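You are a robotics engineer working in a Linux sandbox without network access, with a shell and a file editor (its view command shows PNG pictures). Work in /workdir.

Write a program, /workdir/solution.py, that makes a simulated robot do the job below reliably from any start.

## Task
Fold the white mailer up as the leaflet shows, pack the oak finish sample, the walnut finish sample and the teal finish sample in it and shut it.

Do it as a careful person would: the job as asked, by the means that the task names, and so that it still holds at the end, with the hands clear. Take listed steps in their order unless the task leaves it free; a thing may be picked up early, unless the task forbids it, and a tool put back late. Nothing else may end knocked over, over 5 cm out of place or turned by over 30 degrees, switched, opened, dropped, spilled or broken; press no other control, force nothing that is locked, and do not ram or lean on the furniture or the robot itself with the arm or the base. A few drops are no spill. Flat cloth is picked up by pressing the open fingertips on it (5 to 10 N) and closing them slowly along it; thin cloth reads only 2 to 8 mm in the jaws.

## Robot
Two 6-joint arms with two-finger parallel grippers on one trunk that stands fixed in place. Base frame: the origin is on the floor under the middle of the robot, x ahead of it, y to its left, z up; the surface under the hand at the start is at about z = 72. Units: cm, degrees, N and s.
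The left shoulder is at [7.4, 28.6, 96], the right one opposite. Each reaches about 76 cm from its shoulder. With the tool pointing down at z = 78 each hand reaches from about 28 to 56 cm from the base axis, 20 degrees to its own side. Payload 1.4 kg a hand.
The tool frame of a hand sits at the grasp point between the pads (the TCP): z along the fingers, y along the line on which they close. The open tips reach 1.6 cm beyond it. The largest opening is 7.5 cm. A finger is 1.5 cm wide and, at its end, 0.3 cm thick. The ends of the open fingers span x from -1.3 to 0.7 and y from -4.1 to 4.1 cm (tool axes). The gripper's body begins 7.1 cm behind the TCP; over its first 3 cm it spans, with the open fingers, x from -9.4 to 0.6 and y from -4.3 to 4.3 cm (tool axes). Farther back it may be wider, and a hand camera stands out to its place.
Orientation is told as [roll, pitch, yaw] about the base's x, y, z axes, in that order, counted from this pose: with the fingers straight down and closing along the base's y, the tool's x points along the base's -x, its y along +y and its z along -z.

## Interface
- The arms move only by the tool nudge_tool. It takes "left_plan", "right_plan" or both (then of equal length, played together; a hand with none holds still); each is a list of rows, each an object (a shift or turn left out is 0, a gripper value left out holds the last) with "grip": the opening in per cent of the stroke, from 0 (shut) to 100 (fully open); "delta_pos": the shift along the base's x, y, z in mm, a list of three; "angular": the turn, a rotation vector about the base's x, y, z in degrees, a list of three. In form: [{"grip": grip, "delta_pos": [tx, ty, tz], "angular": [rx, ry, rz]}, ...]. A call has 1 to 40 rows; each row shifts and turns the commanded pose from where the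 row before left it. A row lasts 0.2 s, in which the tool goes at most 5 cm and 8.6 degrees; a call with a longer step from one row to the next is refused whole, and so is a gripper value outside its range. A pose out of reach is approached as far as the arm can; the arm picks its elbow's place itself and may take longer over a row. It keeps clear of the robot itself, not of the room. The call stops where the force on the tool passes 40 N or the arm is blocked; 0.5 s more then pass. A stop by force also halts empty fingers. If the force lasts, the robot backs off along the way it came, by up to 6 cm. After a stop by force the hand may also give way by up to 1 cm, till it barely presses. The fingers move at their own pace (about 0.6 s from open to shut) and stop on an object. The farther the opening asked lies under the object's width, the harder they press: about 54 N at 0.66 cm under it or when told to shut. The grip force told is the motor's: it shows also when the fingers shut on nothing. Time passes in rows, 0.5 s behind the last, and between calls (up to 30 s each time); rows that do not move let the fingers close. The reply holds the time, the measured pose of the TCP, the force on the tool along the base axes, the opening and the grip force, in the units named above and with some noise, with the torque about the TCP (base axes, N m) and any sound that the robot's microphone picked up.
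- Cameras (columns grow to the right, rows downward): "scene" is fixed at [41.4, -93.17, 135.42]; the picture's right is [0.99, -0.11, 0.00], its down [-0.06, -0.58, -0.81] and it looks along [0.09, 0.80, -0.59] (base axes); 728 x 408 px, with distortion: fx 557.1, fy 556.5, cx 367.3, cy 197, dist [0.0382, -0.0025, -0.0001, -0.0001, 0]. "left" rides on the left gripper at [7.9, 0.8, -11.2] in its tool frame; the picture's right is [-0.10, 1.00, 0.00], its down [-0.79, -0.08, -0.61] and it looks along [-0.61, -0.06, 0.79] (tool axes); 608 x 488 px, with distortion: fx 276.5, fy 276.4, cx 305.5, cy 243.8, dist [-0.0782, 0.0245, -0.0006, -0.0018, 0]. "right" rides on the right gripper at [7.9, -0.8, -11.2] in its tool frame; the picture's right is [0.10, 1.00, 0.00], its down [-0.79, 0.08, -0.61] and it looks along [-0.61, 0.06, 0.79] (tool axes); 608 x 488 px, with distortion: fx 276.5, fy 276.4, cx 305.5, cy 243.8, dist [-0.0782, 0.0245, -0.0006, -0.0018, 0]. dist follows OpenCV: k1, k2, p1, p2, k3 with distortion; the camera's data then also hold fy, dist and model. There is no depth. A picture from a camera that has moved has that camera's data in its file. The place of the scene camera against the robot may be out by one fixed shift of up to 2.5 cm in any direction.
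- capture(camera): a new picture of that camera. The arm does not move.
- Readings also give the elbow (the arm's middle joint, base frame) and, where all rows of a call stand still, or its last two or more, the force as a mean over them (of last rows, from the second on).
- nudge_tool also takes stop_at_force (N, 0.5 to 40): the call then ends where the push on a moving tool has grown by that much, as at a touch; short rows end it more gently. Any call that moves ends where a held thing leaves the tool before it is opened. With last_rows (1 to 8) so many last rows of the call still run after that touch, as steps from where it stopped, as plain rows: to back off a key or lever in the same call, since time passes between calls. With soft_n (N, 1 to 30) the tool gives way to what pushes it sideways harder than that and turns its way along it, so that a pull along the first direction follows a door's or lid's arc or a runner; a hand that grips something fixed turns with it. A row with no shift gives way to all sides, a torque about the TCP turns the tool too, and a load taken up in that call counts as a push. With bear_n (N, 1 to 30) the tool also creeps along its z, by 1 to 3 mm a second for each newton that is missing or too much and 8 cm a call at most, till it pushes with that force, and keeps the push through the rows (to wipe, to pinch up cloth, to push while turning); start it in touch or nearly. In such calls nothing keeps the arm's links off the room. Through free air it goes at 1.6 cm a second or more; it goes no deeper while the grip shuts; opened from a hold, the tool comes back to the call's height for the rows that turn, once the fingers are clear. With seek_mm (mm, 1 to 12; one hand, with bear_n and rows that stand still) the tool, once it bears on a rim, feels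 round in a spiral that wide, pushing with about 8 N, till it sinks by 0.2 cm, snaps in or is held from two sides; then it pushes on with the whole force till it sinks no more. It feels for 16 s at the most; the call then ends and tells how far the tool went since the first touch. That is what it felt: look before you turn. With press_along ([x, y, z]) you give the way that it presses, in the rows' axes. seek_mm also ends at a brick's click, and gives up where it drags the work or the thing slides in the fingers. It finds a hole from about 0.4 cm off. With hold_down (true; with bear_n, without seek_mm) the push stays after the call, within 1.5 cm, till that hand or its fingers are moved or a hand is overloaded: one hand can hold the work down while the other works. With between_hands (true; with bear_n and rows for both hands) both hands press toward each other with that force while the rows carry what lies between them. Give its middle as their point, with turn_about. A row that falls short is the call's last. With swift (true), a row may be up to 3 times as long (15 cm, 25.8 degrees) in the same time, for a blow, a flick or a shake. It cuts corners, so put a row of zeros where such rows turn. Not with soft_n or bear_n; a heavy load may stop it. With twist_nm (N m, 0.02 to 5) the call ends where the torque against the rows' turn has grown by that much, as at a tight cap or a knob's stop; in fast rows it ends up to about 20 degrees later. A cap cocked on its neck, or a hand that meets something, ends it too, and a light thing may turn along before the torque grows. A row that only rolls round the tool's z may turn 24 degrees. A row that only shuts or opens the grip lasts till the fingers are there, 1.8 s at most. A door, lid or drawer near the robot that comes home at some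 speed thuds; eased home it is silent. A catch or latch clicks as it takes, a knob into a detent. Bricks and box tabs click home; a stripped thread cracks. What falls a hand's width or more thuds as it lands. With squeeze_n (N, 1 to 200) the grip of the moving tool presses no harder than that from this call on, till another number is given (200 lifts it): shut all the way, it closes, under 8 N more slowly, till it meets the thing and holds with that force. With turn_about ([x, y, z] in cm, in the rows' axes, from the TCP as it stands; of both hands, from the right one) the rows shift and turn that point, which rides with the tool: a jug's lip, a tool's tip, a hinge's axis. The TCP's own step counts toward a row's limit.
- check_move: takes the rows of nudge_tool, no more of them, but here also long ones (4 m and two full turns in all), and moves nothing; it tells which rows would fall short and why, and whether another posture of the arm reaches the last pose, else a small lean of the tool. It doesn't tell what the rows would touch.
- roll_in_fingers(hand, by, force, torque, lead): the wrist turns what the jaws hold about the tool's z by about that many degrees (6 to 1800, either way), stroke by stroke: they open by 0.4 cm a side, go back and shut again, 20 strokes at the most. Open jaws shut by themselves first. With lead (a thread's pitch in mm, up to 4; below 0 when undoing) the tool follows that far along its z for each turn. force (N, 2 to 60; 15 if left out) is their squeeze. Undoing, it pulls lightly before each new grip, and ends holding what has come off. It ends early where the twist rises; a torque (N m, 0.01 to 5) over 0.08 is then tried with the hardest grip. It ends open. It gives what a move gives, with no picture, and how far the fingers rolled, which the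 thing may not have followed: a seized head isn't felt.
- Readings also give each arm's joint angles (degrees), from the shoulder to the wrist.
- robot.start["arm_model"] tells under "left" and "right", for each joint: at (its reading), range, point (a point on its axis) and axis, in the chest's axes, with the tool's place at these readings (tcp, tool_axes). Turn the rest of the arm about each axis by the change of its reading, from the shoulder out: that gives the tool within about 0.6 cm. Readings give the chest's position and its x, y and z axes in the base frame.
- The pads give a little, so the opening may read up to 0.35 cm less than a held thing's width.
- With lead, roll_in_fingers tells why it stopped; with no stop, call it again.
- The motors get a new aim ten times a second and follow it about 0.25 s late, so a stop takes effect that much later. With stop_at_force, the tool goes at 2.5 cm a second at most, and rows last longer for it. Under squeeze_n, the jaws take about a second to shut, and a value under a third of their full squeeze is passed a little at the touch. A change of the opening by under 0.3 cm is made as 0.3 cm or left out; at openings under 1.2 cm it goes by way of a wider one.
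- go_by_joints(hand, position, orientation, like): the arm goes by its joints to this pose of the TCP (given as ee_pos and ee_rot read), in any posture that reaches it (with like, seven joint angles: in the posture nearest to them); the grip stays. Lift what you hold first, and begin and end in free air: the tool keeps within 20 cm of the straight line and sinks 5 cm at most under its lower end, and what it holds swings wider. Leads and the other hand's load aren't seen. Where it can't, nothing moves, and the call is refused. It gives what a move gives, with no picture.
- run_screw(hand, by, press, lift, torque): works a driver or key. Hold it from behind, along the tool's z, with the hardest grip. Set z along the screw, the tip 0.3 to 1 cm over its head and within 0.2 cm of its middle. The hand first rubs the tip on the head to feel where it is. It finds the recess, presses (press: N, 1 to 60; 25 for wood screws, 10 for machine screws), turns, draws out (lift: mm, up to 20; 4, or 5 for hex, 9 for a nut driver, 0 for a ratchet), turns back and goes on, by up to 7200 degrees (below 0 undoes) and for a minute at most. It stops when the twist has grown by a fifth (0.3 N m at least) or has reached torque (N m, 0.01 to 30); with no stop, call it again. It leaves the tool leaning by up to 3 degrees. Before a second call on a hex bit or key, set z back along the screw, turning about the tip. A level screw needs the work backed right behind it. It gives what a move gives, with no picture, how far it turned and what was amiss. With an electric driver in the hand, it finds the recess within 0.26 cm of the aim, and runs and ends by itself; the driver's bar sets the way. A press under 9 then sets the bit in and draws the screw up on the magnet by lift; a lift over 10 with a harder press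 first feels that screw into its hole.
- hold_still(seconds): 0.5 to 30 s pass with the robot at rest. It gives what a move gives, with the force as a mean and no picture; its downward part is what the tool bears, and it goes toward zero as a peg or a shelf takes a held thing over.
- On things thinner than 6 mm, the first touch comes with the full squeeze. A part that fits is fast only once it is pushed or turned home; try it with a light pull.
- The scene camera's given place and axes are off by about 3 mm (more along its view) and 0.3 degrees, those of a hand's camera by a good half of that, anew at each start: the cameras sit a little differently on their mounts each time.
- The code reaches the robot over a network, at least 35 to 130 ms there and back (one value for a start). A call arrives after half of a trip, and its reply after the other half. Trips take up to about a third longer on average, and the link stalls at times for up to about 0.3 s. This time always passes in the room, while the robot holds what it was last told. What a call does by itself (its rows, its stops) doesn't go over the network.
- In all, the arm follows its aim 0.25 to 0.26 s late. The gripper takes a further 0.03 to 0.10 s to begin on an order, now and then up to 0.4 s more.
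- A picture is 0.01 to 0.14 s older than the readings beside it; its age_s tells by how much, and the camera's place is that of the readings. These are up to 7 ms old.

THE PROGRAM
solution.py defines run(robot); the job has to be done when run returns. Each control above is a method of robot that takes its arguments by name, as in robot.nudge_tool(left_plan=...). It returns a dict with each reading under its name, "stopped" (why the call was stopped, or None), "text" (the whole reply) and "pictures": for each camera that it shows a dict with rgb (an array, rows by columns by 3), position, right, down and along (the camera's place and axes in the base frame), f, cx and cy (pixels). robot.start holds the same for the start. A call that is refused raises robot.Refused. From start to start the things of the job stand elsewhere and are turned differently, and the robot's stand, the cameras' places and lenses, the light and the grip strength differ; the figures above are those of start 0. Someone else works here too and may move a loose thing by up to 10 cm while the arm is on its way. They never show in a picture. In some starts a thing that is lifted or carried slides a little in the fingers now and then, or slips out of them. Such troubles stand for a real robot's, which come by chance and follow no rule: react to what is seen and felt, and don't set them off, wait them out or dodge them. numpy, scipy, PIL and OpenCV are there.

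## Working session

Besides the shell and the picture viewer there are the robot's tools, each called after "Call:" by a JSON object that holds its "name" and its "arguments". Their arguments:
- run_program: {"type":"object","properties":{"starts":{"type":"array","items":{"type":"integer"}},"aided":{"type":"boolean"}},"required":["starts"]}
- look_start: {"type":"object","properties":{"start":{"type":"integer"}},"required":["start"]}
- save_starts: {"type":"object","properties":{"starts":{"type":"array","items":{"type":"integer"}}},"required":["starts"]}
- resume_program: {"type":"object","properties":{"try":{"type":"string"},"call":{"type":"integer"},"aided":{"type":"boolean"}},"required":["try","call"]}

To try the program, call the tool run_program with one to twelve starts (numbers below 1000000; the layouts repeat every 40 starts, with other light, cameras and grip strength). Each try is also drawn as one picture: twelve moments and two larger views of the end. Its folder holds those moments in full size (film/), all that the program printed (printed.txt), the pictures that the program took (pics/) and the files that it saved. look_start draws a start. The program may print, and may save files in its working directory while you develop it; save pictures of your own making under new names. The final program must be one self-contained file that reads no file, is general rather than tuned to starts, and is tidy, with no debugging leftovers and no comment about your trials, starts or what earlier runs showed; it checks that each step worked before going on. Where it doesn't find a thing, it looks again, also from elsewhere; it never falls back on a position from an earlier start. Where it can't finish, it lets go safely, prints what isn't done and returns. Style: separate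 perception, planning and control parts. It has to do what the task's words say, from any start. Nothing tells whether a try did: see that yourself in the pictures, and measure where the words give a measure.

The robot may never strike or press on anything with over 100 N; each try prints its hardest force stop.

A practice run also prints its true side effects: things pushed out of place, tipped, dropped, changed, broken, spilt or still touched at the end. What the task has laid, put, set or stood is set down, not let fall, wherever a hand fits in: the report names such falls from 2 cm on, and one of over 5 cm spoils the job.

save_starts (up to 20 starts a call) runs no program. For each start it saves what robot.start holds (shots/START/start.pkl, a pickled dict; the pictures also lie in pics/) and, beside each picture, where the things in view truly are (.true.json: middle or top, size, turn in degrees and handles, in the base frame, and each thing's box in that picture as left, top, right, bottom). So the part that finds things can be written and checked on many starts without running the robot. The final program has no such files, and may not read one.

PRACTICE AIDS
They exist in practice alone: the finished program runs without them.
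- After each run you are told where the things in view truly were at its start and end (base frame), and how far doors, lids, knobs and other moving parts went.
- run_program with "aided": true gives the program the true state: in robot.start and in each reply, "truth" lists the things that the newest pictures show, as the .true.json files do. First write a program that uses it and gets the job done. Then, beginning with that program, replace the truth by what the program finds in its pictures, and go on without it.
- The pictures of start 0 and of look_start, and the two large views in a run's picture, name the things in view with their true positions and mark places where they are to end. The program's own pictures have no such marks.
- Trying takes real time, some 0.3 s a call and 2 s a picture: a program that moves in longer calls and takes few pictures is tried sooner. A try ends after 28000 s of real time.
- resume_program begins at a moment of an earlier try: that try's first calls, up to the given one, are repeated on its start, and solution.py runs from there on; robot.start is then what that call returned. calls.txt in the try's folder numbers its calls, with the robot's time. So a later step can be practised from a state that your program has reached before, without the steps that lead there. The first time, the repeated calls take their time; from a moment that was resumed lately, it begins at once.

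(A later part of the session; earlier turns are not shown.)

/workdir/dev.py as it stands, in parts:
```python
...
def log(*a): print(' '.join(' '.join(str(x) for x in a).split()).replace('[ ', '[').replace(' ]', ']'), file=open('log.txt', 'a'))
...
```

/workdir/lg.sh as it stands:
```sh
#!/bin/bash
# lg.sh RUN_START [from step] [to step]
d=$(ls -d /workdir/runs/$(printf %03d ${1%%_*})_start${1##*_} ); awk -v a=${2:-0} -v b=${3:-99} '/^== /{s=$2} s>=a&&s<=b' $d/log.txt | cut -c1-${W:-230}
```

Call:
{"name": "run_program", "arguments": {"starts": [2,11,33,5], "aided": true}}

```text
start 2: the program ran to its end; ended at 708 s after 376 calls; force stops 1, the hardest at 40 N; side effects: none; picture: runs/084_start2/film.png
truly, at the start (base frame, cm): white mailer middle [28.4, 10.1, 72.1], turned -57.0 degrees; oak finish sample middle [27.1, -22.4, 74.2], turned -124.0 degrees; white mailer inside top [28.8, 10.3, 72.3], turned -57.0 degrees; walnut finish sample middle [34.5, -27.4, 74.2], turned -124.0 degrees; teal finish sample middle [42.0, -32.4, 74.2], turned -124.0 degrees; sample board middle [34.5, -27.4, 72.7], turned -124.0 degrees; white mailer front wall middle [21.0, 5.3, 72.1], turned to 0.0 degrees (shut 90.0, open 0.0); white mailer right front ear middle [27.5, -4.8, 72.1], turned to -0.0 degrees (shut 90.0, open 0.0); white mailer right outer wall middle [35.5, -1.0, 72.1], turned to -0.0 degrees (shut 90.0, open 0.0); white mailer right wall top middle [37.4, -4.0, 72.1], turned to 0.0 degrees (shut 90.0, open 0.0); white mailer back wall middle [35.9, 14.9, 72.1], turned to -0.0 degrees (shut 90.0, open 0.0); white mailer right back ear middle [42.3, 4.7, 72.1], turned to 0.0 degrees (shut 90.0, open 0.0); white mailer left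 front ear middle [14.6, 15.5, 72.1], turned to -0.0 degrees (shut 90.0, open 0.0); white mailer right inner wall middle [39.3, -6.9, 72.1], turned to 0.0 degrees (shut 90.0, open 0.0); white mailer left outer wall middle [21.4, 21.1, 72.1], turned to -0.0 degrees (shut 90.0, open 0.0); white mailer left back ear middle [29.3, 24.9, 72.1], turned to 0.0 degrees (shut 90.0, open 0.0)
truly, at the end (base frame, cm): white mailer right wall top middle [44.5, 0.0, 78.7], turned to 86.9 degrees (shut 90.0, open 0.0); white mailer left wall top middle [43.0, 19.0, 78.7], turned to 80.8 degrees (shut 90.0, open 0.0); white mailer right front ear middle [41.3, -0.2, 75.3], turned to 89.5 degrees (shut 90.0, open 0.0); white mailer right lid wing middle [44.5, 0.9, 76.0], turned to 91.6 degrees (shut 90.0, open 0.0); white mailer left lid wing middle [43.2, 18.1, 76.0], turned to 92.9 degrees (shut 90.0, open 0.0); white mailer right outer wall middle [44.5, -0.3, 75.4], turned to 89.6 degrees (shut 90.0, open 0.0); white mailer right inner wall middle [44.4, 0.4, 75.5], turned to 92.4 degrees (shut 90.0, open 0.0); white mailer left inner wall middle [43.0, 18.6, 75.6], turned to 98.5 degrees (shut 90.0, open 0.0); white mailer left outer wall middle [43.0, 19.3, 75.4], turned to 89.6 degrees (shut 90.0, open 0.0); white mailer lid middle [43.7, 9.5, 78.4], turned to 91.3 degrees (shut 90.0, open 0.0); white mailer front wall middle [38.0, 9.1, 75.4], turned to 89.2 degrees (shut 90.0, open 0.0); white mailer tuck flap middle [38.3, 9.1, 75.3], turned to 88.3 degrees (shut 90.0, open 0.0); white mailer back wall middle [49.3, 9.9, 75.4], turned to 91.1 degrees (shut 90.0, open 0.0); sample board middle [34.5, -27.4, 72.7], turned -124.0 degrees
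truly, parts that move: white mailer front wall turns from 90 (shut) to 0 (open) degrees: 0 at the start, 0 to 130.9 on the way, 89.2 at the end; white mailer right front ear turns from 90 (shut) to 0 (open) degrees: -0 at the start, -0 to 149.7 on the way, 89.5 at the end; white mailer right outer wall turns from 90 (shut) to 0 (open) degrees: -0 at the start, -0.2 to 90.4 on the way, 89.6 at the end; white mailer right wall top turns from 90 (shut) to 0 (open) degrees: 0 at the start, 0 to 99.5 on the way, 86.9 at the end; white mailer back wall turns from 90 (shut) to 0 (open) degrees: -0 at the start, -0 to 139.7 on the way, 91.1 at the end; white mailer right back ear turns from 90 (shut) to 0 (open) degrees: 0 at the start, -7.3 to 151.3 on the way, 89.5 at the end; white mailer left front ear turns from 90 (shut) to 0 (open) degrees: -0 at the start, -0 to 149.6 on the way, 89.5 at the end; white mailer right inner wall turns from 90 (shut) to 0 (open) degrees: 0 at the start, 0 to 106.9 on the way, 92.4 at the end
The mailer is folded, packed and shut.

start 11: the program ran to its end; ended at 442 s after 234 calls; force stops 0; side effects: sample mailer is still touched; sample mailer right front ear is still touched; sample mailer right back ear is still touched; sample mailer right side is still touched; picture: runs/084_start11/film.png
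truly, at the start (base frame, cm): white mailer middle [28.0, 16.7, 72.1], turned -123.0 degrees; oak finish sample middle [40.8, -14.6, 74.2], turned 85.0 degrees; white mailer inside top [28.3, 16.5, 72.3], turned -123.0 degrees; walnut finish sample middle [31.9, -13.8, 74.2], turned 85.0 degrees; teal finish sample middle [22.9, -13.1, 74.2], turned 85.0 degrees; sample board middle [31.9, -13.8, 72.7], turned 85.0 degrees; white mailer right lid wing middle [36.6, -2.3, 72.1], turned to 0.0 degrees (shut 90.0, open 0.0); white mailer right back ear middle [28.7, 1.9, 72.1], turned to 0.0 degrees (shut 90.0, open 0.0); white mailer tuck flap middle [49.7, 2.4, 72.1], turned to -0.0 degrees (shut 90.0, open 0.0); white mailer lid middle [42.7, 7.0, 72.1], turned to -0.0 degrees (shut 90.0, open 0.0); white mailer back wall middle [35.4, 11.8, 72.1], turned to -0.0 degrees (shut 90.0, open 0.0); white mailer front wall middle [20.6, 21.6, 72.1], turned to 0.0 degrees (shut 90.0, open 0.0); white mailer left outer wall middle [35.2, 27.6, 72.1], turned to -0.0 degrees (shut 90.0, open 0.0); white mailer right inner wall middle [16.9, -0.2, 72.1], turned to 0.0 degrees (shut 90.0, open 0.0); white mailer right wall top middle [18.8, 2.8, 72.1], turned to -0.0 degrees (shut 90.0, open 0.0); white mailer right outer wall middle [20.8, 5.8, 72.1], turned to -0.0 degrees (shut 90.0, open 0.0)
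truly, at the end (base frame, cm): white mailer middle [38.2, 19.9, 72.1], turned -90.0 degrees; oak finish sample middle [40.8, -14.6, 74.2], turned 85.0 degrees; white mailer inside top [38.6, 19.9, 72.3], turned -90.0 degrees; walnut finish sample middle [31.9, -13.8, 74.2], turned 85.0 degrees; teal finish sample middle [22.9, -13.1, 74.2], turned 85.0 degrees; white mailer right front ear middle [35.1, 10.4, 75.2], turned to 89.5 degrees (shut 90.0, open 0.0); white mailer right back ear middle [41.4, 10.4, 75.4], turned to 89.6 degrees (shut 90.0, open 0.0); white mailer right outer wall middle [38.1, 6.8, 72.2], turned to 0.1 degrees (shut 90.0, open 0.0); white mailer right wall top middle [38.1, 3.3, 72.2], turned to 0.0 degrees (shut 90.0, open 0.0); white mailer right inner wall middle [38.1, -0.3, 72.2], turned to -0.0 degrees (shut 90.0, open 0.0); white mailer front wall middle [32.6, 20.0, 75.4], turned to 91.5 degrees (shut 90.0, open 0.0); white mailer back wall middle [44.0, 19.9, 75.4], turned to 87.5 degrees (shut 90.0, open 0.0); white mailer right lid wing middle [44.2, 8.8, 84.2], turned to 1.4 degrees (shut 90.0, open 0.0); white mailer lid middle [44.3, 19.9, 84.1], turned to 1.0 degrees (shut 90.0, open 0.0); white mailer left lid wing middle [44.3, 31.0, 84.2], turned to 0.1 degrees (shut 90.0, open 0.0); white mailer left front ear middle [32.6, 32.0, 75.3], turned to -1.2 degrees (shut 90.0, open 0.0)
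truly, parts that move: white mailer right lid wing turns from 90 (shut) to 0 (open) degrees: 0 at the start, 0 to 8.1 on the way, 1.4 at the end; white mailer right back ear turns from 90 (shut) to 0 (open) degrees: 0 at the start, -7.6 to 127.8 on the way, 89.6 at the end; white mailer tuck flap turns from 90 (shut) to 0 (open) degrees: -0 at the start, -0 to -0 on the way, 0 at the end; white mailer lid turns from 90 (shut) to 0 (open) degrees: -0 at the start, -0.3 to 1.6 on the way, 1 at the end; white mailer back wall turns from 90 (shut) to 0 (open) degrees: -0 at the start, -0 to 139.8 on the way, 87.5 at the end; white mailer front wall turns from 90 (shut) to 0 (open) degrees: 0 at the start, 0 to 135.7 on the way, 91.5 at the end; white mailer left outer wall turns from 90 (shut) to 0 (open) degrees: -0 at the start, -0.2 to 0.5 on the way, 0.2 at the end; white mailer right inner wall turns from 90 (shut) to 0 (open) degrees: 0 at the start, 0 to 0 on the way, -0 at the end

start 33: the program ran to its end; ended at 552 s after 284 calls; force stops 0; side effects: sample mailer right side is still touched; sample mailer right inner is still touched; sample mailer left side is still touched; sample mailer left inner is still touched; sample mailer right roll is still touched; picture: runs/084_start33/film.png
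truly, at the start (base frame, cm): white mailer middle [37.1, 26.6, 72.1], turned -88.0 degrees; oak finish sample middle [51.9, -16.7, 74.2], turned 85.0 degrees; white mailer inside top [37.5, 26.6, 72.3], turned -88.0 degrees; walnut finish sample middle [42.9, -15.9, 74.2], turned 85.0 degrees; teal finish sample middle [34.0, -15.2, 74.2], turned 85.0 degrees; lipping strip middle [35.0, -60.0, 90.9], turned 90.0 degrees; white mailer right front ear middle [28.7, 14.3, 72.1], turned to -0.0 degrees (shut 90.0, open 0.0); white mailer right outer wall middle [37.5, 13.5, 72.1], turned to -0.0 degrees (shut 90.0, open 0.0); white mailer front wall middle [28.2, 26.3, 72.1], turned to 0.0 degrees (shut 90.0, open 0.0); white mailer right wall top middle [37.7, 9.9, 72.1], turned to 0.0 degrees (shut 90.0, open 0.0); white mailer right inner wall middle [37.8, 6.4, 72.1], turned to 0.0 degrees (shut 90.0, open 0.0); white mailer right back ear middle [46.3, 14.9, 72.1], turned to 0.0 degrees (shut 90.0, open 0.0); painted trim middle [58.0, -61.0, 90.9], turned 90.0 degrees; white mailer back wall middle [46.0, 26.9, 72.1], turned to -0.0 degrees (shut 90.0, open 0.0); white mailer left front ear middle [27.9, 38.3, 72.1], turned to -0.0 degrees (shut 90.0, open 0.0); white mailer left outer wall middle [36.7, 39.7, 72.1], turned to -0.0 degrees (shut 90.0, open 0.0)
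truly, at the end (base frame, cm): white mailer middle [39.1, 18.9, 72.1], turned -90.0 degrees; oak finish sample middle [51.9, -16.7, 74.2], turned 85.0 degrees; white mailer inside top [39.5, 18.9, 72.3], turned -90.0 degrees; walnut finish sample middle [42.9, -15.9, 74.2], turned 85.0 degrees; teal finish sample middle [34.0, -15.2, 74.2], turned 85.0 degrees; white mailer right outer wall middle [39.0, 9.0, 75.4], turned to 89.6 degrees (shut 90.0, open 0.0); white mailer right inner wall middle [39.0, 9.7, 75.4], turned to 90.1 degrees (shut 90.0, open 0.0); white mailer left outer wall middle [39.1, 28.7, 75.4], turned to 89.7 degrees (shut 90.0, open 0.0); white mailer left inner wall middle [39.1, 28.1, 75.6], turned to 98.7 degrees (shut 90.0, open 0.0); white mailer right wall top middle [39.0, 9.3, 78.7], turned to 90.3 degrees (shut 90.0, open 0.0); white mailer left wall top middle [39.1, 28.4, 78.7], turned to 81.6 degrees (shut 90.0, open 0.0); white mailer right front ear middle [35.9, 9.4, 75.3], turned to 89.5 degrees (shut 90.0, open 0.0); white mailer left lid wing middle [45.0, 29.9, 84.2], turned to 0.1 degrees (shut 90.0, open 0.0); white mailer back wall middle [44.7, 18.8, 75.4], turned to 89.5 degrees (shut 90.0, open 0.0); white mailer right lid wing middle [44.9, 7.7, 84.2], turned to -1.2 degrees (shut 90.0, open 0.0); white mailer front wall middle [33.4, 18.9, 75.4], turned to 89.5 degrees (shut 90.0, open 0.0)
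truly, parts that move: white mailer right front ear turns from 90 (shut) to 0 (open) degrees: -0 at the start, -5.8 to 149.1 on the way, 89.5 at the end; white mailer right outer wall turns from 90 (shut) to 0 (open) degrees: -0 at the start, -0.2 to 90.4 on the way, 89.6 at the end; white mailer front wall turns from 90 (shut) to 0 (open) degrees: 0 at the start, -0.1 to 137.7 on the way, 89.5 at the end; white mailer right wall top turns from 90 (shut) to 0 (open) degrees: 0 at the start, 0 to 98.3 on the way, 90.3 at the end; white mailer right inner wall turns from 90 (shut) to 0 (open) degrees: 0 at the start, 0 to 106.4 on the way, 90.1 at the end; white mailer right back ear turns from 90 (shut) to 0 (open) degrees: 0 at the start, -10.6 to 152.1 on the way, 89.5 at the end; white mailer back wall turns from 90 (shut) to 0 (open) degrees: -0 at the start, -0 to 141.2 on the way, 89.5 at the end; white mailer left front ear turns from 90 (shut) to 0 (open) degrees: -0 at the start, -5.8 to 149 on the way, 89.5 at the end

start 5: the program ran to its end; ended at 504 s after 258 calls; force stops 0; side effects: sample mailer is still touched; sample mailer right front ear is still touched; sample mailer left front ear is still touched; sample mailer right back ear is still touched; sample mailer left inner is still touched; picture: runs/084_start5/film.png
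truly, at the start (base frame, cm): white mailer middle [37.1, 11.4, 72.1], turned -61.0 degrees; oak finish sample middle [30.3, -22.5, 74.2], turned -78.0 degrees; white mailer inside top [37.4, 11.6, 72.3], turned -61.0 degrees; walnut finish sample middle [39.1, -20.7, 74.2], turned -78.0 degrees; teal finish sample middle [48.0, -18.9, 74.2], turned -78.0 degrees; white mailer front wall middle [29.3, 7.0, 72.1], turned to 0.0 degrees (shut 90.0, open 0.0); white mailer left front ear middle [23.6, 17.6, 72.1], turned to -0.0 degrees (shut 90.0, open 0.0); white mailer right front ear middle [35.3, -3.4, 72.1], turned to -0.0 degrees (shut 90.0, open 0.0); sample board middle [39.1, -20.7, 72.7], turned -78.0 degrees; white mailer left outer wall middle [30.7, 22.8, 72.1], turned to -0.0 degrees (shut 90.0, open 0.0); white mailer back wall middle [44.8, 15.8, 72.1], turned to -0.0 degrees (shut 90.0, open 0.0); white mailer right outer wall middle [43.5, 0.0, 72.1], turned to -0.0 degrees (shut 90.0, open 0.0); white mailer left wall top middle [28.9, 25.9, 72.1], turned to 0.0 degrees (shut 90.0, open 0.0); white mailer left back ear middle [38.8, 26.1, 72.1], turned to 0.0 degrees (shut 90.0, open 0.0); white mailer right wall top middle [45.3, -3.2, 72.1], turned to 0.0 degrees (shut 90.0, open 0.0); white mailer right back ear middle [50.6, 5.2, 72.1], turned to 0.0 degrees (shut 90.0, open 0.0)
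truly, at the end (base frame, cm): white mailer middle [40.3, 12.9, 72.1], turned -100.0 degrees; oak finish sample middle [30.3, -22.5, 74.2], turned -78.0 degrees; white mailer inside top [40.7, 12.9, 72.3], turned -100.0 degrees; walnut finish sample middle [39.1, -20.7, 74.2], turned -78.0 degrees; teal finish sample middle [48.0, -18.9, 74.2], turned -78.0 degrees; white mailer left inner wall middle [42.8, 26.4, 75.0], turned to -19.4 degrees (shut 90.0, open 0.0); white mailer right front ear middle [35.4, 4.3, 75.3], turned to 92.6 degrees (shut 90.0, open 0.0); white mailer left front ear middle [38.8, 23.9, 75.3], turned to 65.2 degrees (shut 90.0, open 0.0); white mailer left outer wall middle [42.6, 25.8, 72.1], turned to -0.0 degrees (shut 90.0, open 0.0); white mailer right outer wall middle [37.9, 0.1, 72.2], turned to 0.6 degrees (shut 90.0, open 0.0); white mailer right back ear middle [42.0, 3.2, 75.5], turned to 94.7 degrees (shut 90.0, open 0.0); white mailer left wall top middle [43.2, 28.7, 72.3], turned to 148.9 degrees (shut 90.0, open 0.0); white mailer left back ear middle [45.5, 22.0, 75.5], turned to 82.4 degrees (shut 90.0, open 0.0); white mailer right wall top middle [37.2, -3.5, 72.2], turned to 0.0 degrees (shut 90.0, open 0.0); white mailer front wall middle [34.6, 14.0, 75.4], turned to 88.2 degrees (shut 90.0, open 0.0); white mailer right inner wall middle [36.6, -6.9, 72.3], turned to -0.0 degrees (shut 90.0, open 0.0)
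truly, parts that move: white mailer front wall turns from 90 (shut) to 0 (open) degrees: 0 at the start, 0 to 136 on the way, 88.2 at the end; white mailer left front ear turns from 90 (shut) to 0 (open) degrees: -0 at the start, -2.9 to 149.8 on the way, 65.2 at the end; white mailer right front ear turns from 90 (shut) to 0 (open) degrees: -0 at the start, -2.9 to 148.9 on the way, 92.6 at the end; white mailer left outer wall turns from 90 (shut) to 0 (open) degrees: -0 at the start, -0.2 to 90.4 on the way, -0 at the end; white mailer back wall turns from 90 (shut) to 0 (open) degrees: -0 at the start, -0 to 139.2 on the way, 83.7 at the end; white mailer right outer wall turns from 90 (shut) to 0 (open) degrees: -0 at the start, -0.2 to 10.6 on the way, 0.6 at the end; white mailer left wall top turns from 90 (shut) to 0 (open) degrees: 0 at the start, 0 to 156.6 on the way, 148.9 at the end; white mailer left back ear turns from 90 (shut) to 0 (open) degrees: 0 at the start, -6.7 to 155.1 on the way, 82.4 at the end
```

```bash
cd /workdir; cat > sm.sh <<'E'
#!/bin/bash
# sm.sh RUN : steps, looks and troubles of each start
for d in /workdir/runs/$(printf %03d $1)_start${2:-*}; do echo "#### ${d##*/}"; grep -E '^(== .*RECOVER|!!|END|Traceback|LOOK.*FAILED)|stopped|short by' $d/log.txt | cut -c1-${W:-200}; done
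E
chmod +x sm.sh; ./sm.sh 84
```

```text
#### 084_start11
LOOK 24 left FAILED [40.4 11.3 73.7] B[0.1 -0.2 -0.] bw 62/63 fw 12/12
!! TROUBLE a pose is out of reach
== 8 RECOVER call 170
!! TROUBLE a pose is out of reach
== 8 RECOVER call 203
!! TROUBLE a pose is out of reach
== 8 RECOVER call 234
END t 442 cpu 32 bw=87 fw=92 lbe=91 rbe=91 rfe=91 lid=2 rw=2
#### 084_start2
LOOK 21 left FAILED [39.9 11.4 73.7] B[0.3 -0.2 -0.1] bw 62/62 fw 11/11
485#264 pick:1512 R[-16. -29.8 2.]l35 o7.5 stopped in row 4 (right hand): the force on the tool passed its limit at 40 N (the readings are from after the stop); the commanded pose is now the me
!! TROUBLE stopped in row 4 (right hand): the force on the tool passed its limit at 40 N (the readings are from after the stop); the commanded pose is now the measured one
== 15 RECOVER call 264
END t 708 cpu 31 bw=91 fw=89 lbe=90 rbe=90 rfe=90 rw=92 lfe=89 row=90 liw=98 low=90 lwt=80 riw=92 rwt=86 lw=93 lid=91 tuck=88
#### 084_start33
LOOK 17 left FAILED [40.3 11.2 75.2] B[0.5 -0.1 -0.3] bw 62/63 fw 10/11
!! TROUBLE the right wall does not click home
== 11 RECOVER call 211
!! TROUBLE the right wall does not click home
== 11 RECOVER call 249
!! TROUBLE the right wall does not click home
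== 11 RECOVER call 284
END t 552 cpu 31 bw=89 fw=89 lfe=89 rfe=90 lbe=90 rbe=90 rw=-1 row=89 liw=99 low=89 lwt=80 riw=90 rwt=90 lid=-2
#### 084_start5
LOOK 15 left FAILED [40.2 11.1 76.6] B[0.4 -0.2 -0.8] bw 62/62 fw 10/11
!! TROUBLE the left wall does not click home
== 9 RECOVER call 167
!! TROUBLE the back wall stands at 82 degrees
== 7 RECOVER call 200
!! TROUBLE the left wall does not click home
== 9 RECOVER call 258
END t 504 cpu 32 bw=84 fw=88 lfe=65 rfe=92 lbe=82 rbe=94 lid=2 rw=2 row=1 liw=-19 low=-0 lwt=149
```

```bash
cd /workdir; ./lg.sh 84_33 10 11 | head -75
```

```text
== 10 fold_ears(-1,) call 184
361#185 fold_ear:1243 R[2.2 -13.3 2.4]l57e[-0.6 -0.2 0.1]
363#186 fold_ear:1244 R[0.9 -9.5 2.8]l57e[-0.8 0.1 -0.1] rbe=92
364#187 fold_ear:1244 R[1.7 -8.2 2.8]l57e[-0.7 -0.2 -0.3] rbe=110
364#188 fold_ear:1244 R[2.5 -7.3 3.1]l57e[-0.6 -0.1 0.] rbe=127
365#189 fold_ear:1244 R[3.6 -6.7 3.7]l58e[-0.1 -0.1 0.6] rbe=150
372#191 fold_ear:1246 R[-0.6 -18. 8.8]l57e[-0.6 0. -0.2]
375#192 fold_ears:1267 R[-7.4 -12.2 19.1]l11 o7.5
LOOK 25 right share 0.96 score 151 [39.6 18.2 0.2] B[0.1 0.1 0.4] rbe 88/? rfe 86/86 bw 90/88 lid -3/1 rw -0/1
== 11 lock_wall(-1,) call 193
378#194 roll_side:1291 R[-0.4 -25.6 3.1]l41
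381#195 roll_side:1292 L[2.7 10.4 2.9]l50 o0.9 R[-0.5 -25.7 0.9]l41e[-0.5 -0.2 0.1] B[0.2 0.4 -0.2] tilt11
382#196 roll_side:1293 R[-0.6 -21.2 1.]l42e[-0.6 -0.2 0.2] tilt11
385#197 roll_side:1294 L[2.9 9.7 2.9]l49 o0.9 riw=5 row=11 rwt=6
387#198 roll_side:1295 R[-0.7 -11. 10.6]l39e[-0.7 -0.8 -0.3] row=81
388#199 roll_side:1298 R[-0.6 -10. 10.4]l39e[-0.8 -0.2 0.1] o3.0 rbe=90 rfe=90 riw=10 row=90 rwt=12
390#200 roll_side:1298 R[-0.5 -9.2 9.5]l34e[-0.7 -0.1 0.1] o5.0 riw=14 rwt=36
390#201 roll_side:1298 R[-0.5 -8.8 8.2]l32e[-0.6 0. -0.1] o6.5 rwt=62
392#202 roll_side:1298 R[-0.6 -8.9 6.4]l32e[-0.6 -0.4 -0.3] o6.5 riw=12 row=87 rwt=95
392#203 roll_side:1300 R[-0.4 -8.4 5.3]l33e[-0.7 -0. 0.3] o5.5 riw=30 rwt=92
393#204 roll_side:1300 R[-0.1 -8. 4.2]l33e[-0.4 0.6 0.6] o4.2 riw=34 rwt=98
395#205 roll_side:1300 R[-0. -8.8 3.7]l34e[-0.3 0.3 0.9] o2.6 riw=56 row=89
396#206 roll_side:1302 R[0.2 -8.3 2.7]l34e[-0.3 0.4 1.] o3.2
398#207 roll_side:1303 R[0.2 -9.3 2.8]l34e[-0.3 0.1 1.1] o0.8 riw=106 rwt=74
401#208 roll_side:1304 R[2.1 -9.3 2.3]l46e[-0.8 0. -0.5] o1.5 riw=99 rwt=80 B[0.3 0.4 0.9] heard: click, click
403#209 press_hom:1312 R[2.4 -9.3 2.4]l47e[-0.6 0.1 0.5] o0.9
406#210 press_hom:1312 R[2.5 -9.1 2.4]l48e[-0.5 0.2 0.5] o0.9
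408#211 press_hom:1312 R[2.4 -9.2 2.4]l49e[-0.5 0.1 0.5] o0.9
!! TROUBLE the right wall does not click home
== 11 RECOVER call 211
412#212 let_go:1218 R[2.1 -9.2 2.3]l49 o0.9
413#213 let_go:1219 R[2. -9.3 2.5]l49 o3.0
414#214 let_go:1220 R[-0.3 -9.6 7.]l49e[-0.5 -0.4 -0.3] o3.0
416#215 withdraw:950 R[-5.6 -10.2 26.7]l48e[-0.6 -0.2 -0.3] o3.0 bw=89
419#216 withdraw:951 R[-7.7 -12.3 19.]l10e[-0.7 -0.3 0.] o7.5
422#217 let_go:1218 L[2.4 10.1 2.8]l48 o0.9
423#218 let_go:1219 L[2.5 10.1 2.9]l48 o3.0 liw=99
424#219 let_go:1220 L[0.5 10. 7.9]l49 o3.0
427#220 withdraw:950 L[-5. 10.2 27.1]l49 o3.0
429#221 withdraw:951 L[-7.1 12.1 19.]l10 o7.5
LOOK 26 left share 0.96 score 125 [39.5 18.6 0.4] B[0.1 -0.1 0.1] fw 89/? bw 90/? lid -0/? lfe 89/90 lbe 90/? rfe 18/90 rbe 90/? row 91/90 rwt 70/81 riw 108/98
LOOK 27 right share 0.94 score 115 [39.6 18.5 0.3] B[0.1 0. 0.3] fw 90/? bw 89/? lid 2/? lfe 22/90 lbe 90/? rfe 85/90 rbe 90/? row 90/90 rwt 71/81 riw 109/98
== 10 fold_ears(-1,) call 223
441#224 hold_side:1196 L[2.6 9.5 2.1]l47 o3.5
444#225 hold_side:1198 L[2.7 9.5 2.1]l47 o0.9
446#226 hold_side:1199 L[2.9 9.4 2.2]l48 o0.9
447#227 hold_side:1202 R[-7.6 -12.4 19.1]l10e[-0.6 -0.4 0.1] o7.5
LOOK 28 right share 0.94 score 97 [39.4 18.4 0.] B[0.2 0. 0.5] lid 3/1 lfe 22/90 rwt 71/81
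== 11 lock_wall(-1,) call 228
450#229 poke_wing:1346 R[1.6 -13.5 12.3]l42e[-0.9 -0.5 0.]
451#230 poke_wing:1347 R[5.7 -13.5 12.8]l43e[0. -0.5 0.5] rw=-4
453#231 poke_wing:1348 R[-0.3 -19.3 12.1]l41e[-0.8 -0.3 -0.2] lid=-2 rw=-1
455#232 roll_side:1291 R[-0.6 -25.7 3.1]l42e[-0.6 -0.2 0.1]
457#233 roll_side:1292 L[2.9 10.1 2.2]l48 o0.9 R[-0.7 -25.8 0.9]l42e[-0.7 -0.3 0.1] B[0.2 0.3 -0.1] tilt11
459#234 roll_side:1293 R[-0.7 -21.3 0.9]l42e[-0.7 -0.3 0.1] tilt11
461#235 roll_side:1294 L[3.1 9.5 2.2]l48 o0.9 B[0.3 0. 0.5]
464#236 roll_side:1295 R[-0.6 -10.4 11.1]l40e[-0.6 -0.2 0.1]
464#237 roll_side:1298 R[-0.8 -9.3 10.6]l40e[-1. 0.5 0.3] o3.0
466#238 roll_side:1298 R[-1.2 -8.9 9.]l34e[-1.3 0.3 -0.4] o5.0
466#239 roll_side:1298 R[-1.4 -9.5 7.1]l30e[-1.5 -0.7 -1.2] o6.5
468#240 roll_side:1298 R[-1.5 -10.2 5.2]l30e[-1.5 -1.8 -1.5] o6.5
468#241 roll_side:1300 R[-1.1 -9.6 3.8]l31e[-1.4 -1.2 -1.2] o5.5
470#242 roll_side:1300 R[-0.9 -9.5 2.7]l32e[-1.2 -0.9 -0.9] o4.2
471#243 roll_side:1300 R[-0.7 -9.7 2.2]l32e[-1. -0.6 -0.6] o2.6
472#244 roll_side:1302 R[-0.2 -8.9 2.]l33e[-0.7 -0.2 0.3] o3.2
474#245 roll_side:1303 R[-0.3 -9.7 1.2]l33e[-0.8 -0.3 -0.5] o0.8
476#246 roll_side:1304 R[2.2 -9.7 2.4]l46e[-0.7 -0.4 -0.4] o1.6
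479#247 press_hom:1312 R[2.4 -9.5 2.4]l48e[-0.6 -0.2 0.5] o0.9 rwt=82
481#248 press_hom:1312 R[2.5 -9.4 2.4]l49e[-0.4 -0.1 0.5] o0.9
484#249 press_hom:1312 R[2.6 -9.5 2.5]l50e[-0.4 -0.2 0.6] o0.9
!! TROUBLE the right wall does not click home
== 11 RECOVER call 249
487#250 let_go:1218 R[2.1 -9.5 2.4]l49 o0.9
488#251 let_go:1219 R[2.1 -9.6 2.4]l50 o3.0 riw=97
490#252 let_go:1220 R[-0.2 -9.9 7.1]l49e[-0.6 -0.4 -0.3] o3.0
```

```bash
cd /workdir; ./lg.sh 84_5 5 9 | awk '/RECOVER/{exit} {print}' | grep -v 'fold_ear:' | head -75
```

```text
== 5 hold_front_wall call 82
166#83 hold_fron:1172 R[-35.6 0.2 22.1]l0 o7.5
170#84 hold_fron:1174 L[-6.8 8.1 17.1]l23 o5.0
172#85 hold_fron:1177 L[-5.9 5.2 3.7]l27 o5.0
175#86 hold_fron:1178 L[-6. 5.2 3.6]l27 o0.3 B[0.2 0.1 -0.4]
181#87 carry:1210 L[6.5 9.8 3.6]l25 o0.3 bw=74 fw=89 B[2.7 3.2 -76.5]
183#88 hold_fron:1183 L[-5.9 5.3 3.5]l25 o0.3 B[-0.4 0.2 0.3]
185#89 hold_fron:1185 R[-7.2 -11.8 19.2]l10 o7.5
LOOK 18 right share 0.94 score 111 [37.6 14.3 0.3] B[0. -0.1 -0.] bw 74/74 fw 88/89 lid 0/-0
== 6 fold_ears(-1,) call 90
223#109 right_bac:1274 R[12.7 -11.3 7.8]l48
226#110 right_bac:1275 R[5.2 -11.6 10.5]l48 bw=92 lid=2 rw=9 tilt2
228#111 right_bac:1276 R[-0.2 -20.1 12.8]l35 bw=81 rw=2
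230#112 fold_ears:1267 R[-7.4 -12.1 19.2]l10 o7.5
LOOK 19 right share 0.95 score 123 [37.6 14.1 0.] B[-0.1 0.1 0.3] rbe 73/74 rfe 85/86 bw 82/81 lid 0/1 rw 1/2
== 7 clamp_ears call 113
233#114 clamp_ear:1329 L[-5.5 5.2 3.5]l25 o0.3 R[1. -10.1 2.9]l39 o4.5
235#115 clamp_ear:1330 R[0.6 -10.4 0.6]l38e[-0.8 -0.5 -0.1] o4.5
237#116 clamp_ear:1330 R[0.9 -10.2 0.9]l39e[-0.5 -0.3 -0.3] o4.5
238#117 clamp_ear:1330 R[0.9 -10.1 1.1]l39e[-0.5 -0.3 -0.3] o4.5
240#118 clamp_ear:1332 R[0.7 -10.2 1.]l38 o1.2 rfe=84
241#119 clamp_ear:1333 R[0.7 -10. 1.]l38 o0.3 rbe=85
245#120 clamp_ear:1334 R[0.7 -9.5 1.]l38e[-0.7 -0. 0.3] o0.3 rbe=89 rfe=89
246#121 clamp_ear:1335 R[0.7 -9.4 1.]l39e[-0.7 0.1 0.3] o0.3
248#122 let_go:1218 L[-5.6 5.1 3.5]l25 o0.3
250#123 let_go:1219 L[-5.6 5.1 3.5]l25 o3.0
251#124 let_go:1220 L[-5.9 6.5 9.]l25 o3.0 bw=83 fw=91
254#125 clamp_ear:1339 L[-7.1 12.1 18.9]l10 o7.5
LOOK 20 left share 0.92 score 126 [37.4 14.1 0.1] B[0. -0.1 -0.4] bw 85/84 fw 91/92 lid 1/1 lw 0/0
== 8 fold_ears(1,) call 126
292#148 fold_ears:1267 L[-7. 12.3 18.7]l10 o7.5 lfe=95
LOOK 21 left share 0.90 score 136 [37.2 14. 1.] B[0.1 -0.1 -0.2] lbe 90/? lfe 93/95 bw 86/85 lid 1/1 lw -1/0
== 9 lock_wall(1,) call 149
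296#150 roll_side:1291 L[-0.2 25.7 3.3]l42
298#151 roll_side:1292 R[0.9 -9.9 0.6]l39e[-0.7 -0.3 -0.2] o0.3 L[-0.2 25.7 1.]l42 row=10 tilt10
299#152 roll_side:1293 L[-0.2 21.2 0.7]l42 tilt10
302#153 roll_side:1294 R[1. -9.4 0.6]l38e[-0.6 0. -0.1] o0.3 liw=6 low=11 lwt=6 row=1 B[0.4 -0.2 -0.2]
304#154 roll_side:1295 L[0.1 10.8 10.9]l39 lfe=89 low=82
305#155 roll_side:1298 L[0.1 9.8 10.5]l40 o3.0 liw=11 low=90 lwt=13
306#156 roll_side:1298 L[0.1 9. 9.6]l35 o5.0 liw=14 lwt=35
307#157 roll_side:1298 L[-0. 8.5 8.4]l33 o6.5 lwt=60
308#158 roll_side:1298 L[-0.1 8.5 7.1]l32 o6.5 low=87 lwt=80
309#159 roll_side:1300 L[-0.1 8.4 5.]l32 o5.5 liw=37 lwt=87
310#160 roll_side:1300 L[0.4 8.2 3.8]l33 o4.2 liw=53
312#161 roll_side:1300 L[0.5 8.8 3.1]l34 o2.7 liw=64 low=90 lwt=94
313#162 roll_side:1302 L[0.8 8.4 1.9]l34 o3.2
315#163 roll_side:1303 L[1. 9.2 2.1]l34e[0.5 -0.2 0.4] o0.8 liw=111 lwt=69 rbe=90 rfe=90
317#164 roll_side:1304 L[2.6 9.3 2.6]l46 o1.5 liw=105 lwt=70 B[0.6 -0.3 -1.9]
319#165 press_hom:1312 L[2.9 9.2 2.1]l47 o1.1 liw=109
322#166 press_hom:1312 L[3. 9.2 2.]l48 o1.1
324#167 press_hom:1312 L[2.9 9.1 1.9]l47 o1.1
!! TROUBLE the left wall does not click home
```

```bash
cd /workdir; for s in 2 33 11; do echo "## $s"; ./lg.sh 84_$s 5 7 | awk '/RECOVER/{exit} {print}' | grep -E 'LOOK|clamp_ear:133[0-5]|let_go:1220' ; done; echo; ./lg.sh 84_5 5 9 | awk '/RECOVER/{n++} n>=1' | grep -E 'LOOK|clamp_ear:133[0-5]|let_go:1220|TROUBLE|roll_side' | cut -c1-170
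```

```text
## 2
LOOK 24 right share 0.84 score 89 [39. 11.2 0.4] B[0.2 -0. -0.5] bw 71/72 fw 90/90 lid 0/-1
LOOK 25 right share 0.87 score 100 [39.4 11.4 2.] B[0.1 0.1 -0.4] rbe 67/67 rfe 89/89 bw 74/74 lid 0/-0 rw 2/1
283#153 clamp_ear:1330 R[1.1 -10.1 0.9]l39 o4.5
285#154 clamp_ear:1330 R[1.2 -9.9 1.4]l39e[-0.2 -0.1 -0.7] o4.5
286#155 clamp_ear:1330 R[1.3 -9.9 1.7]l39e[-0.1 -0.1 -0.7] o4.5
287#156 clamp_ear:1330 R[1.3 -9.8 2.2]l39 o4.5
288#157 clamp_ear:1332 R[1.3 -9.8 2.2]l39 o1.2 rbe=82
290#158 clamp_ear:1333 R[1.3 -9.7 2.2]l39 o0.3 rbe=88 rfe=87
294#159 clamp_ear:1334 R[1.1 -9.4 0.9]l38 o0.3 bw=86 rfe=89
296#160 clamp_ear:1335 R[1.1 -9.4 0.8]l38 o0.2
300#163 let_go:1220 L[-5.8 6.5 9.9]l25 o3.0
LOOK 26 left share 0.94 score 129 [39.3 11.6 1.9] B[0.1 -0.1 -0.2] bw 85/86 fw 88/88 lid 0/-0 lw -1/0
## 33
LOOK 20 right share 0.97 score 119 [39.4 18.2 0.4] B[0.2 0. 0.1] bw 73/73 fw 89/89 lid 1/-1
LOOK 21 right share 0.96 score 124 [39.7 18. 0.5] B[-0.1 0.2 0.6] rbe 66/? rfe 85/86 bw 83/83 lid 1/1 rw 2/1
256#125 clamp_ear:1330 R[0.7 -10.3 0.9]l38e[-0.7 -0.4 0.2] o4.5
257#126 clamp_ear:1330 R[0.9 -10.1 1.1]l39e[-0.5 -0.2 -0.3] o4.5
258#127 clamp_ear:1330 R[0.9 -10.2 1.2]l39e[-0.5 -0.3 -0.5] o4.5
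259#128 clamp_ear:1330 R[0.8 -10.1 1.2]l38e[-0.6 -0.3 -0.6] o4.5
260#129 clamp_ear:1330 R[0.8 -10.1 1.4]l39e[-0.6 -0.2 -0.5] o4.5
262#130 clamp_ear:1332 R[0.3 -10.4 1.2]l38e[-0.5 -0.3 -0.3] o1.2 rbe=73 rfe=83
264#131 clamp_ear:1333 R[0.4 -10.1 1.2]l38 o0.3 rbe=85 rfe=85
268#132 clamp_ear:1334 R[0.4 -9.8 0.9]l38e[-1. -0.3 0.2] o0.3 bw=85 rbe=88 rfe=87
269#133 clamp_ear:1335 R[0.4 -9.7 1.]l38e[-1. -0.2 0.3] o0.2
274#136 let_go:1220 L[-6.3 6.5 9.4]l25 o3.0
LOOK 22 left share 0.97 score 140 [39.4 18.1 0.6] B[0. -0.1 -0.1] bw 86/85 fw 88/88 lid 1/1 lw -0/0
## 11
LOOK 27 right share 0.91 score 108 [38.9 19.9 0.9] B[0.1 0.1 0.3] bw 74/75 fw 90/90 lid 1/-0
LOOK 28 right share 0.94 score 123 [39. 19.8 0.7] B[-0. 0.1 0.5] rbe 73/? rfe 85/86 bw 82/82 lid 1/1 rw 2/2
276#148 clamp_ear:1330 R[0.9 -10.1 0.7]l38e[-0.5 -0.2 0.] o4.5
278#149 clamp_ear:1330 R[1.1 -9.9 0.9]l38 o4.5
279#150 clamp_ear:1330 R[1.1 -10. 1.1]l38e[-0.3 -0.1 -0.5] o4.5
280#151 clamp_ear:1330 R[1.2 -9.9 1.3]l38 o4.5
282#152 clamp_ear:1332 R[1.1 -9.9 1.3]l38 o1.1 rbe=80
284#153 clamp_ear:1333 R[1.1 -9.8 1.2]l38 o0.2 rbe=86
287#154 clamp_ear:1334 R[1.3 -9.3 1.4]l39e[-0.1 0.2 0.6] o0.2 rbe=92 rfe=91
289#155 clamp_ear:1335 R[1.3 -9.2 1.3]l39e[-0.1 0.2 0.6] o0.2
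293#158 let_go:1220 L[-5.8 6.6 9.6]l25 o3.0
LOOK 29 left share 0.94 score 124 [38.9 19.9 0.9] B[0. -0. 0.3] bw 87/87 fw 92/92 lid 1/1 lw -1/0
LOOK 32 right share 0.94 score 124 [38.8 20. 0.2] B[0.1 0.1 0.4] bw 80/80 fw 90/90 lid 1/1
361#192 clamp_ear:1330 R[1. -10.2 0.7]l38e[-0.4 -0.4 0.] o4.5
363#193 clamp_ear:1330 R[1. -10.1 0.9]l38e[-0.4 -0.2 -0.6] o4.5
364#194 clamp_ear:1330 R[1.2 -10. 1.4]l39 o4.5
366#195 clamp_ear:1332 R[1. -10.1 1.2]l38 o1.2 rbe=77
368#196 clamp_ear:1333 R[1.1 -10. 1.3]l38 o0.3 bw=79 rbe=86
371#197 clamp_ear:1334 R[1. -9.6 0.8]l38 o0.3 bw=86 rbe=88
373#198 clamp_ear:1335 R[1.1 -9.6 0.9]l38 o0.2 rfe=88
377#201 let_go:1220 L[-5.6 6.2 9.3]l25 o3.0
LOOK 33 left share 0.93 score 146 [38.8 19.9 0.3] B[0. -0. 0.4] bw 86/86 fw 88/88 lid 1/1 lw -1/0
LOOK 36 right share 0.95 score 127 [38.9 19.9 0.2] B[0.1 -0. 0.5] bw 80/81 fw 90/90 lid 2/1
422#222 clamp_ear:1330 R[1.1 -10.1 0.8]l38 o4.5
424#223 clamp_ear:1330 R[1.2 -10.1 0.9]l38e[-0.2 -0.3 -0.6] o4.5
425#224 clamp_ear:1330 R[1.3 -10.1 1.2]l38e[-0.1 -0.3 -0.6] o4.5
426#225 clamp_ear:1330 R[1.2 -10.1 1.4]l38e[-0.2 -0.2 -0.7] o4.5
428#226 clamp_ear:1332 R[1.2 -10.1 1.5]l38 o1.2 rbe=79
430#227 clamp_ear:1333 R[1.1 -9.9 1.4]l38 o0.3 bw=80 rbe=85
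433#228 clamp_ear:1334 R[1.2 -9.3 1.4]l39e[-0.2 0.2 0.7] o0.2 rbe=91 rfe=91
435#229 clamp_ear:1335 R[1.2 -9.3 1.2]l39e[-0.2 0.1 0.5] o0.3 bw=84
439#232 let_go:1220 L[-5.7 6.2 9.2]l25 o3.0
LOOK 37 left share 0.93 score 149 [39. 20. 0.3] B[0.1 -0. 0.4] bw 87/88 fw 92/92 lid 2/1 lw -1/0

329#170 let_go:1220 L[0.7 9.4 6.9]l47 o3.0 liw=65 low=79 lwt=53
339#175 let_go:1220 R[-1. -9.7 5.8]l38 o2.9 rbe=74
LOOK 22 left share 0.88 score 118 [37.6 13.8 -0.1] B[0.1 -0.1 -0.2] fw 81/81 bw 81/? lid 2/1 lfe 85/88 lbe 51/? rfe 88/86 rbe 90/74 low 52/51 lwt 45/51 liw 69/64
LOOK 23 right share 0.91 score 156 [37.6 13.7 -0.3] B[0. 0. 0.] fw 82/81 bw 81/? lid 2/? lfe 85/88 lbe 51/88 rfe 86/86 rbe 74/74 low 55/51 lwt 45/51 liw 67/64
LOOK 24 right share 0.95 score 116 [38.7 13.5 -0.8] B[0.1 -0. -0.] bw 78/79 fw 87/86 lid 2/1 lbe 51/90
374#189 clamp_ear:1330 R[0.7 -10.4 0.6]l38e[-0.7 -0.5 -0.1] o4.5
376#190 clamp_ear:1330 R[1.1 -10.2 1.2]l39 o4.5
377#191 clamp_ear:1330 R[1.1 -10. 1.7]l39 o4.5
378#192 clamp_ear:1332 R[0.8 -10.2 1.6]l39 o1.2
380#193 clamp_ear:1333 R[0.8 -10.1 1.6]l39 o0.3 rbe=86
384#194 clamp_ear:1334 R[0.8 -9.3 1.5]l39e[-0.6 0.2 0.8] o0.3 rbe=93 rfe=93
385#195 clamp_ear:1335 R[0.8 -9. 1.5]l39e[-0.6 0.5 0.8] o0.3 rbe=95 rfe=95
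390#198 let_go:1220 L[-5.8 6.5 9.7]l26 o3.0
LOOK 25 left share 0.90 score 94 [38.7 13.9 -1.1] B[-0. -0.6 -0.3] bw 82/80 fw 88/89 lid 1/1 lw -2/?
!! TROUBLE the back wall stands at 82 degrees
401#205 let_go:1220 R[-1.2 -9.5 6.7]l39 o3.0 rbe=74
LOOK 26 left share 0.92 score 131 [38.5 13.5 -1.] B[0.1 -0.1 0.2] fw 81/? bw 79/? lid 1/1 lfe 86/88 lbe 50/90 rfe 88/86 rbe 90/74 low 51/50 lwt 43/44 liw 65/64
LOOK 27 right share 0.91 score 157 [38.6 13.5 -1.1] B[0. -0.1 0.2] fw 81/? bw 79/? lid 1/1 lfe 86/88 lbe 50/90 rfe 85/86 rbe 74/74 low 53/50 lwt 43/44 liw 64/64
LOOK 28 right share 0.96 score 120 [38. 13.7 -1.] B[0.2 -0.1 -0.5] bw 78/78 fw 88/88 lid 1/1 lbe 50/90
436#219 clamp_ear:1330 R[0.6 -10.3 0.6]l38e[-0.8 -0.5 -0.1] o4.5
438#220 clamp_ear:1330 R[0.8 -10. 1.2]l39e[-0.6 -0.2 -0.4] o4.5
439#221 clamp_ear:1330 R[0.9 -10. 1.6]l39e[-0.5 -0.1 -0.3] o4.5
440#222 clamp_ear:1332 R[0.7 -10.1 1.4]l38 o1.2 rbe=77
442#223 clamp_ear:1333 R[0.6 -10. 1.5]l39 o0.3 rbe=84 rfe=84
446#224 clamp_ear:1334 R[0.7 -9.4 0.6]l38e[-0.7 0.1 -0.1] o0.3 rbe=90 rfe=90
448#225 clamp_ear:1335 R[0.7 -9.4 0.6]l38e[-0.7 0.1 -0.1] o0.2
452#228 let_go:1220 L[-5.8 6.8 9.4]l25 o2.9 bw=84
LOOK 29 left share 0.87 score 77 [38.1 14.1 -1.4] B[0.1 -0.6 -0.] bw 85/84 fw 88/88 lid 1/0 lw -2/0
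LOOK 30 left share 0.91 score 103 [38.3 13.3 -2.9] B[0.1 -0.2 -0.4] lbe 87/? lfe 87/? bw 84/84 lid 1/0 lw -2/?
475#241 roll_side:1291 L[-0. 25.6 3.2]l41
478#242 roll_side:1292 R[0.8 -9.6 0.6]l40e[-0.7 -0.4 -0.2] o0.2 L[-0. 25.7 1.1]l41 row=11 B[0.1 -0.2 0.9] tilt11
479#243 roll_side:1293 L[-0.2 21.3 0.6]l41 tilt11
482#244 roll_side:1294 R[0.9 -9.2 0.6]l38e[-0.6 -0.2 -0.1] o0.2 row=1
484#245 roll_side:1295 L[0.1 10.5 11.1]l39
485#246 roll_side:1298 L[-0.4 9.3 10.2]l39e[-0.5 -0.5 -0.1] o3.0
486#247 roll_side:1298 L[-0.7 8.8 9.]l33e[-0.9 -0.4 -0.5] o5.0
487#248 roll_side:1298 L[-1.1 9. 7.6]l30e[-1.1 0.2 -0.7] o6.5
488#249 roll_side:1298 L[-1.3 9.7 6.1]l29e[-1.3 1.2 -0.6] o6.5 lbe=86 low=46 lwt=54
489#250 roll_side:1300 L[-1.1 11.3 4.7]l31e[-1.4 2.9 -0.3] o5.5 lbe=74 liw=56 low=30 lwt=66
490#251 roll_side:1300 L[-1.1 12.1 3.9]l31e[-1.4 3.5 0.3] o4.2 lbe=76 lfe=78 liw=34 low=22 lwt=90
491#252 roll_side:1300 L[-1. 12. 3.7]l32e[-1.3 2.9 0.9] o3.3 lbe=82 lfe=76 liw=-30 low=20 lwt=150
492#253 roll_side:1302 L[-0.8 12.7 2.2]l32e[-1.3 4. 0.5] o3.3 lfe=64 liw=-8 low=-0 lwt=138
494#254 roll_side:1303 L[0.7 13.3 2.5]l36e[0.2 3.9 0.8] o2.5 lfe=59 liw=-31 lwt=157 B[0.6 0.2 -3.1]
497#255 roll_side:1304 L[3. 12.9 3.3]l49e[0.1 3.6 0.5] o1.9 lfe=55 liw=-27 lwt=150 rbe=94 rfe=92 B[1.2 -0.3 -7.8]
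!! TROUBLE the left wall does not click home
```

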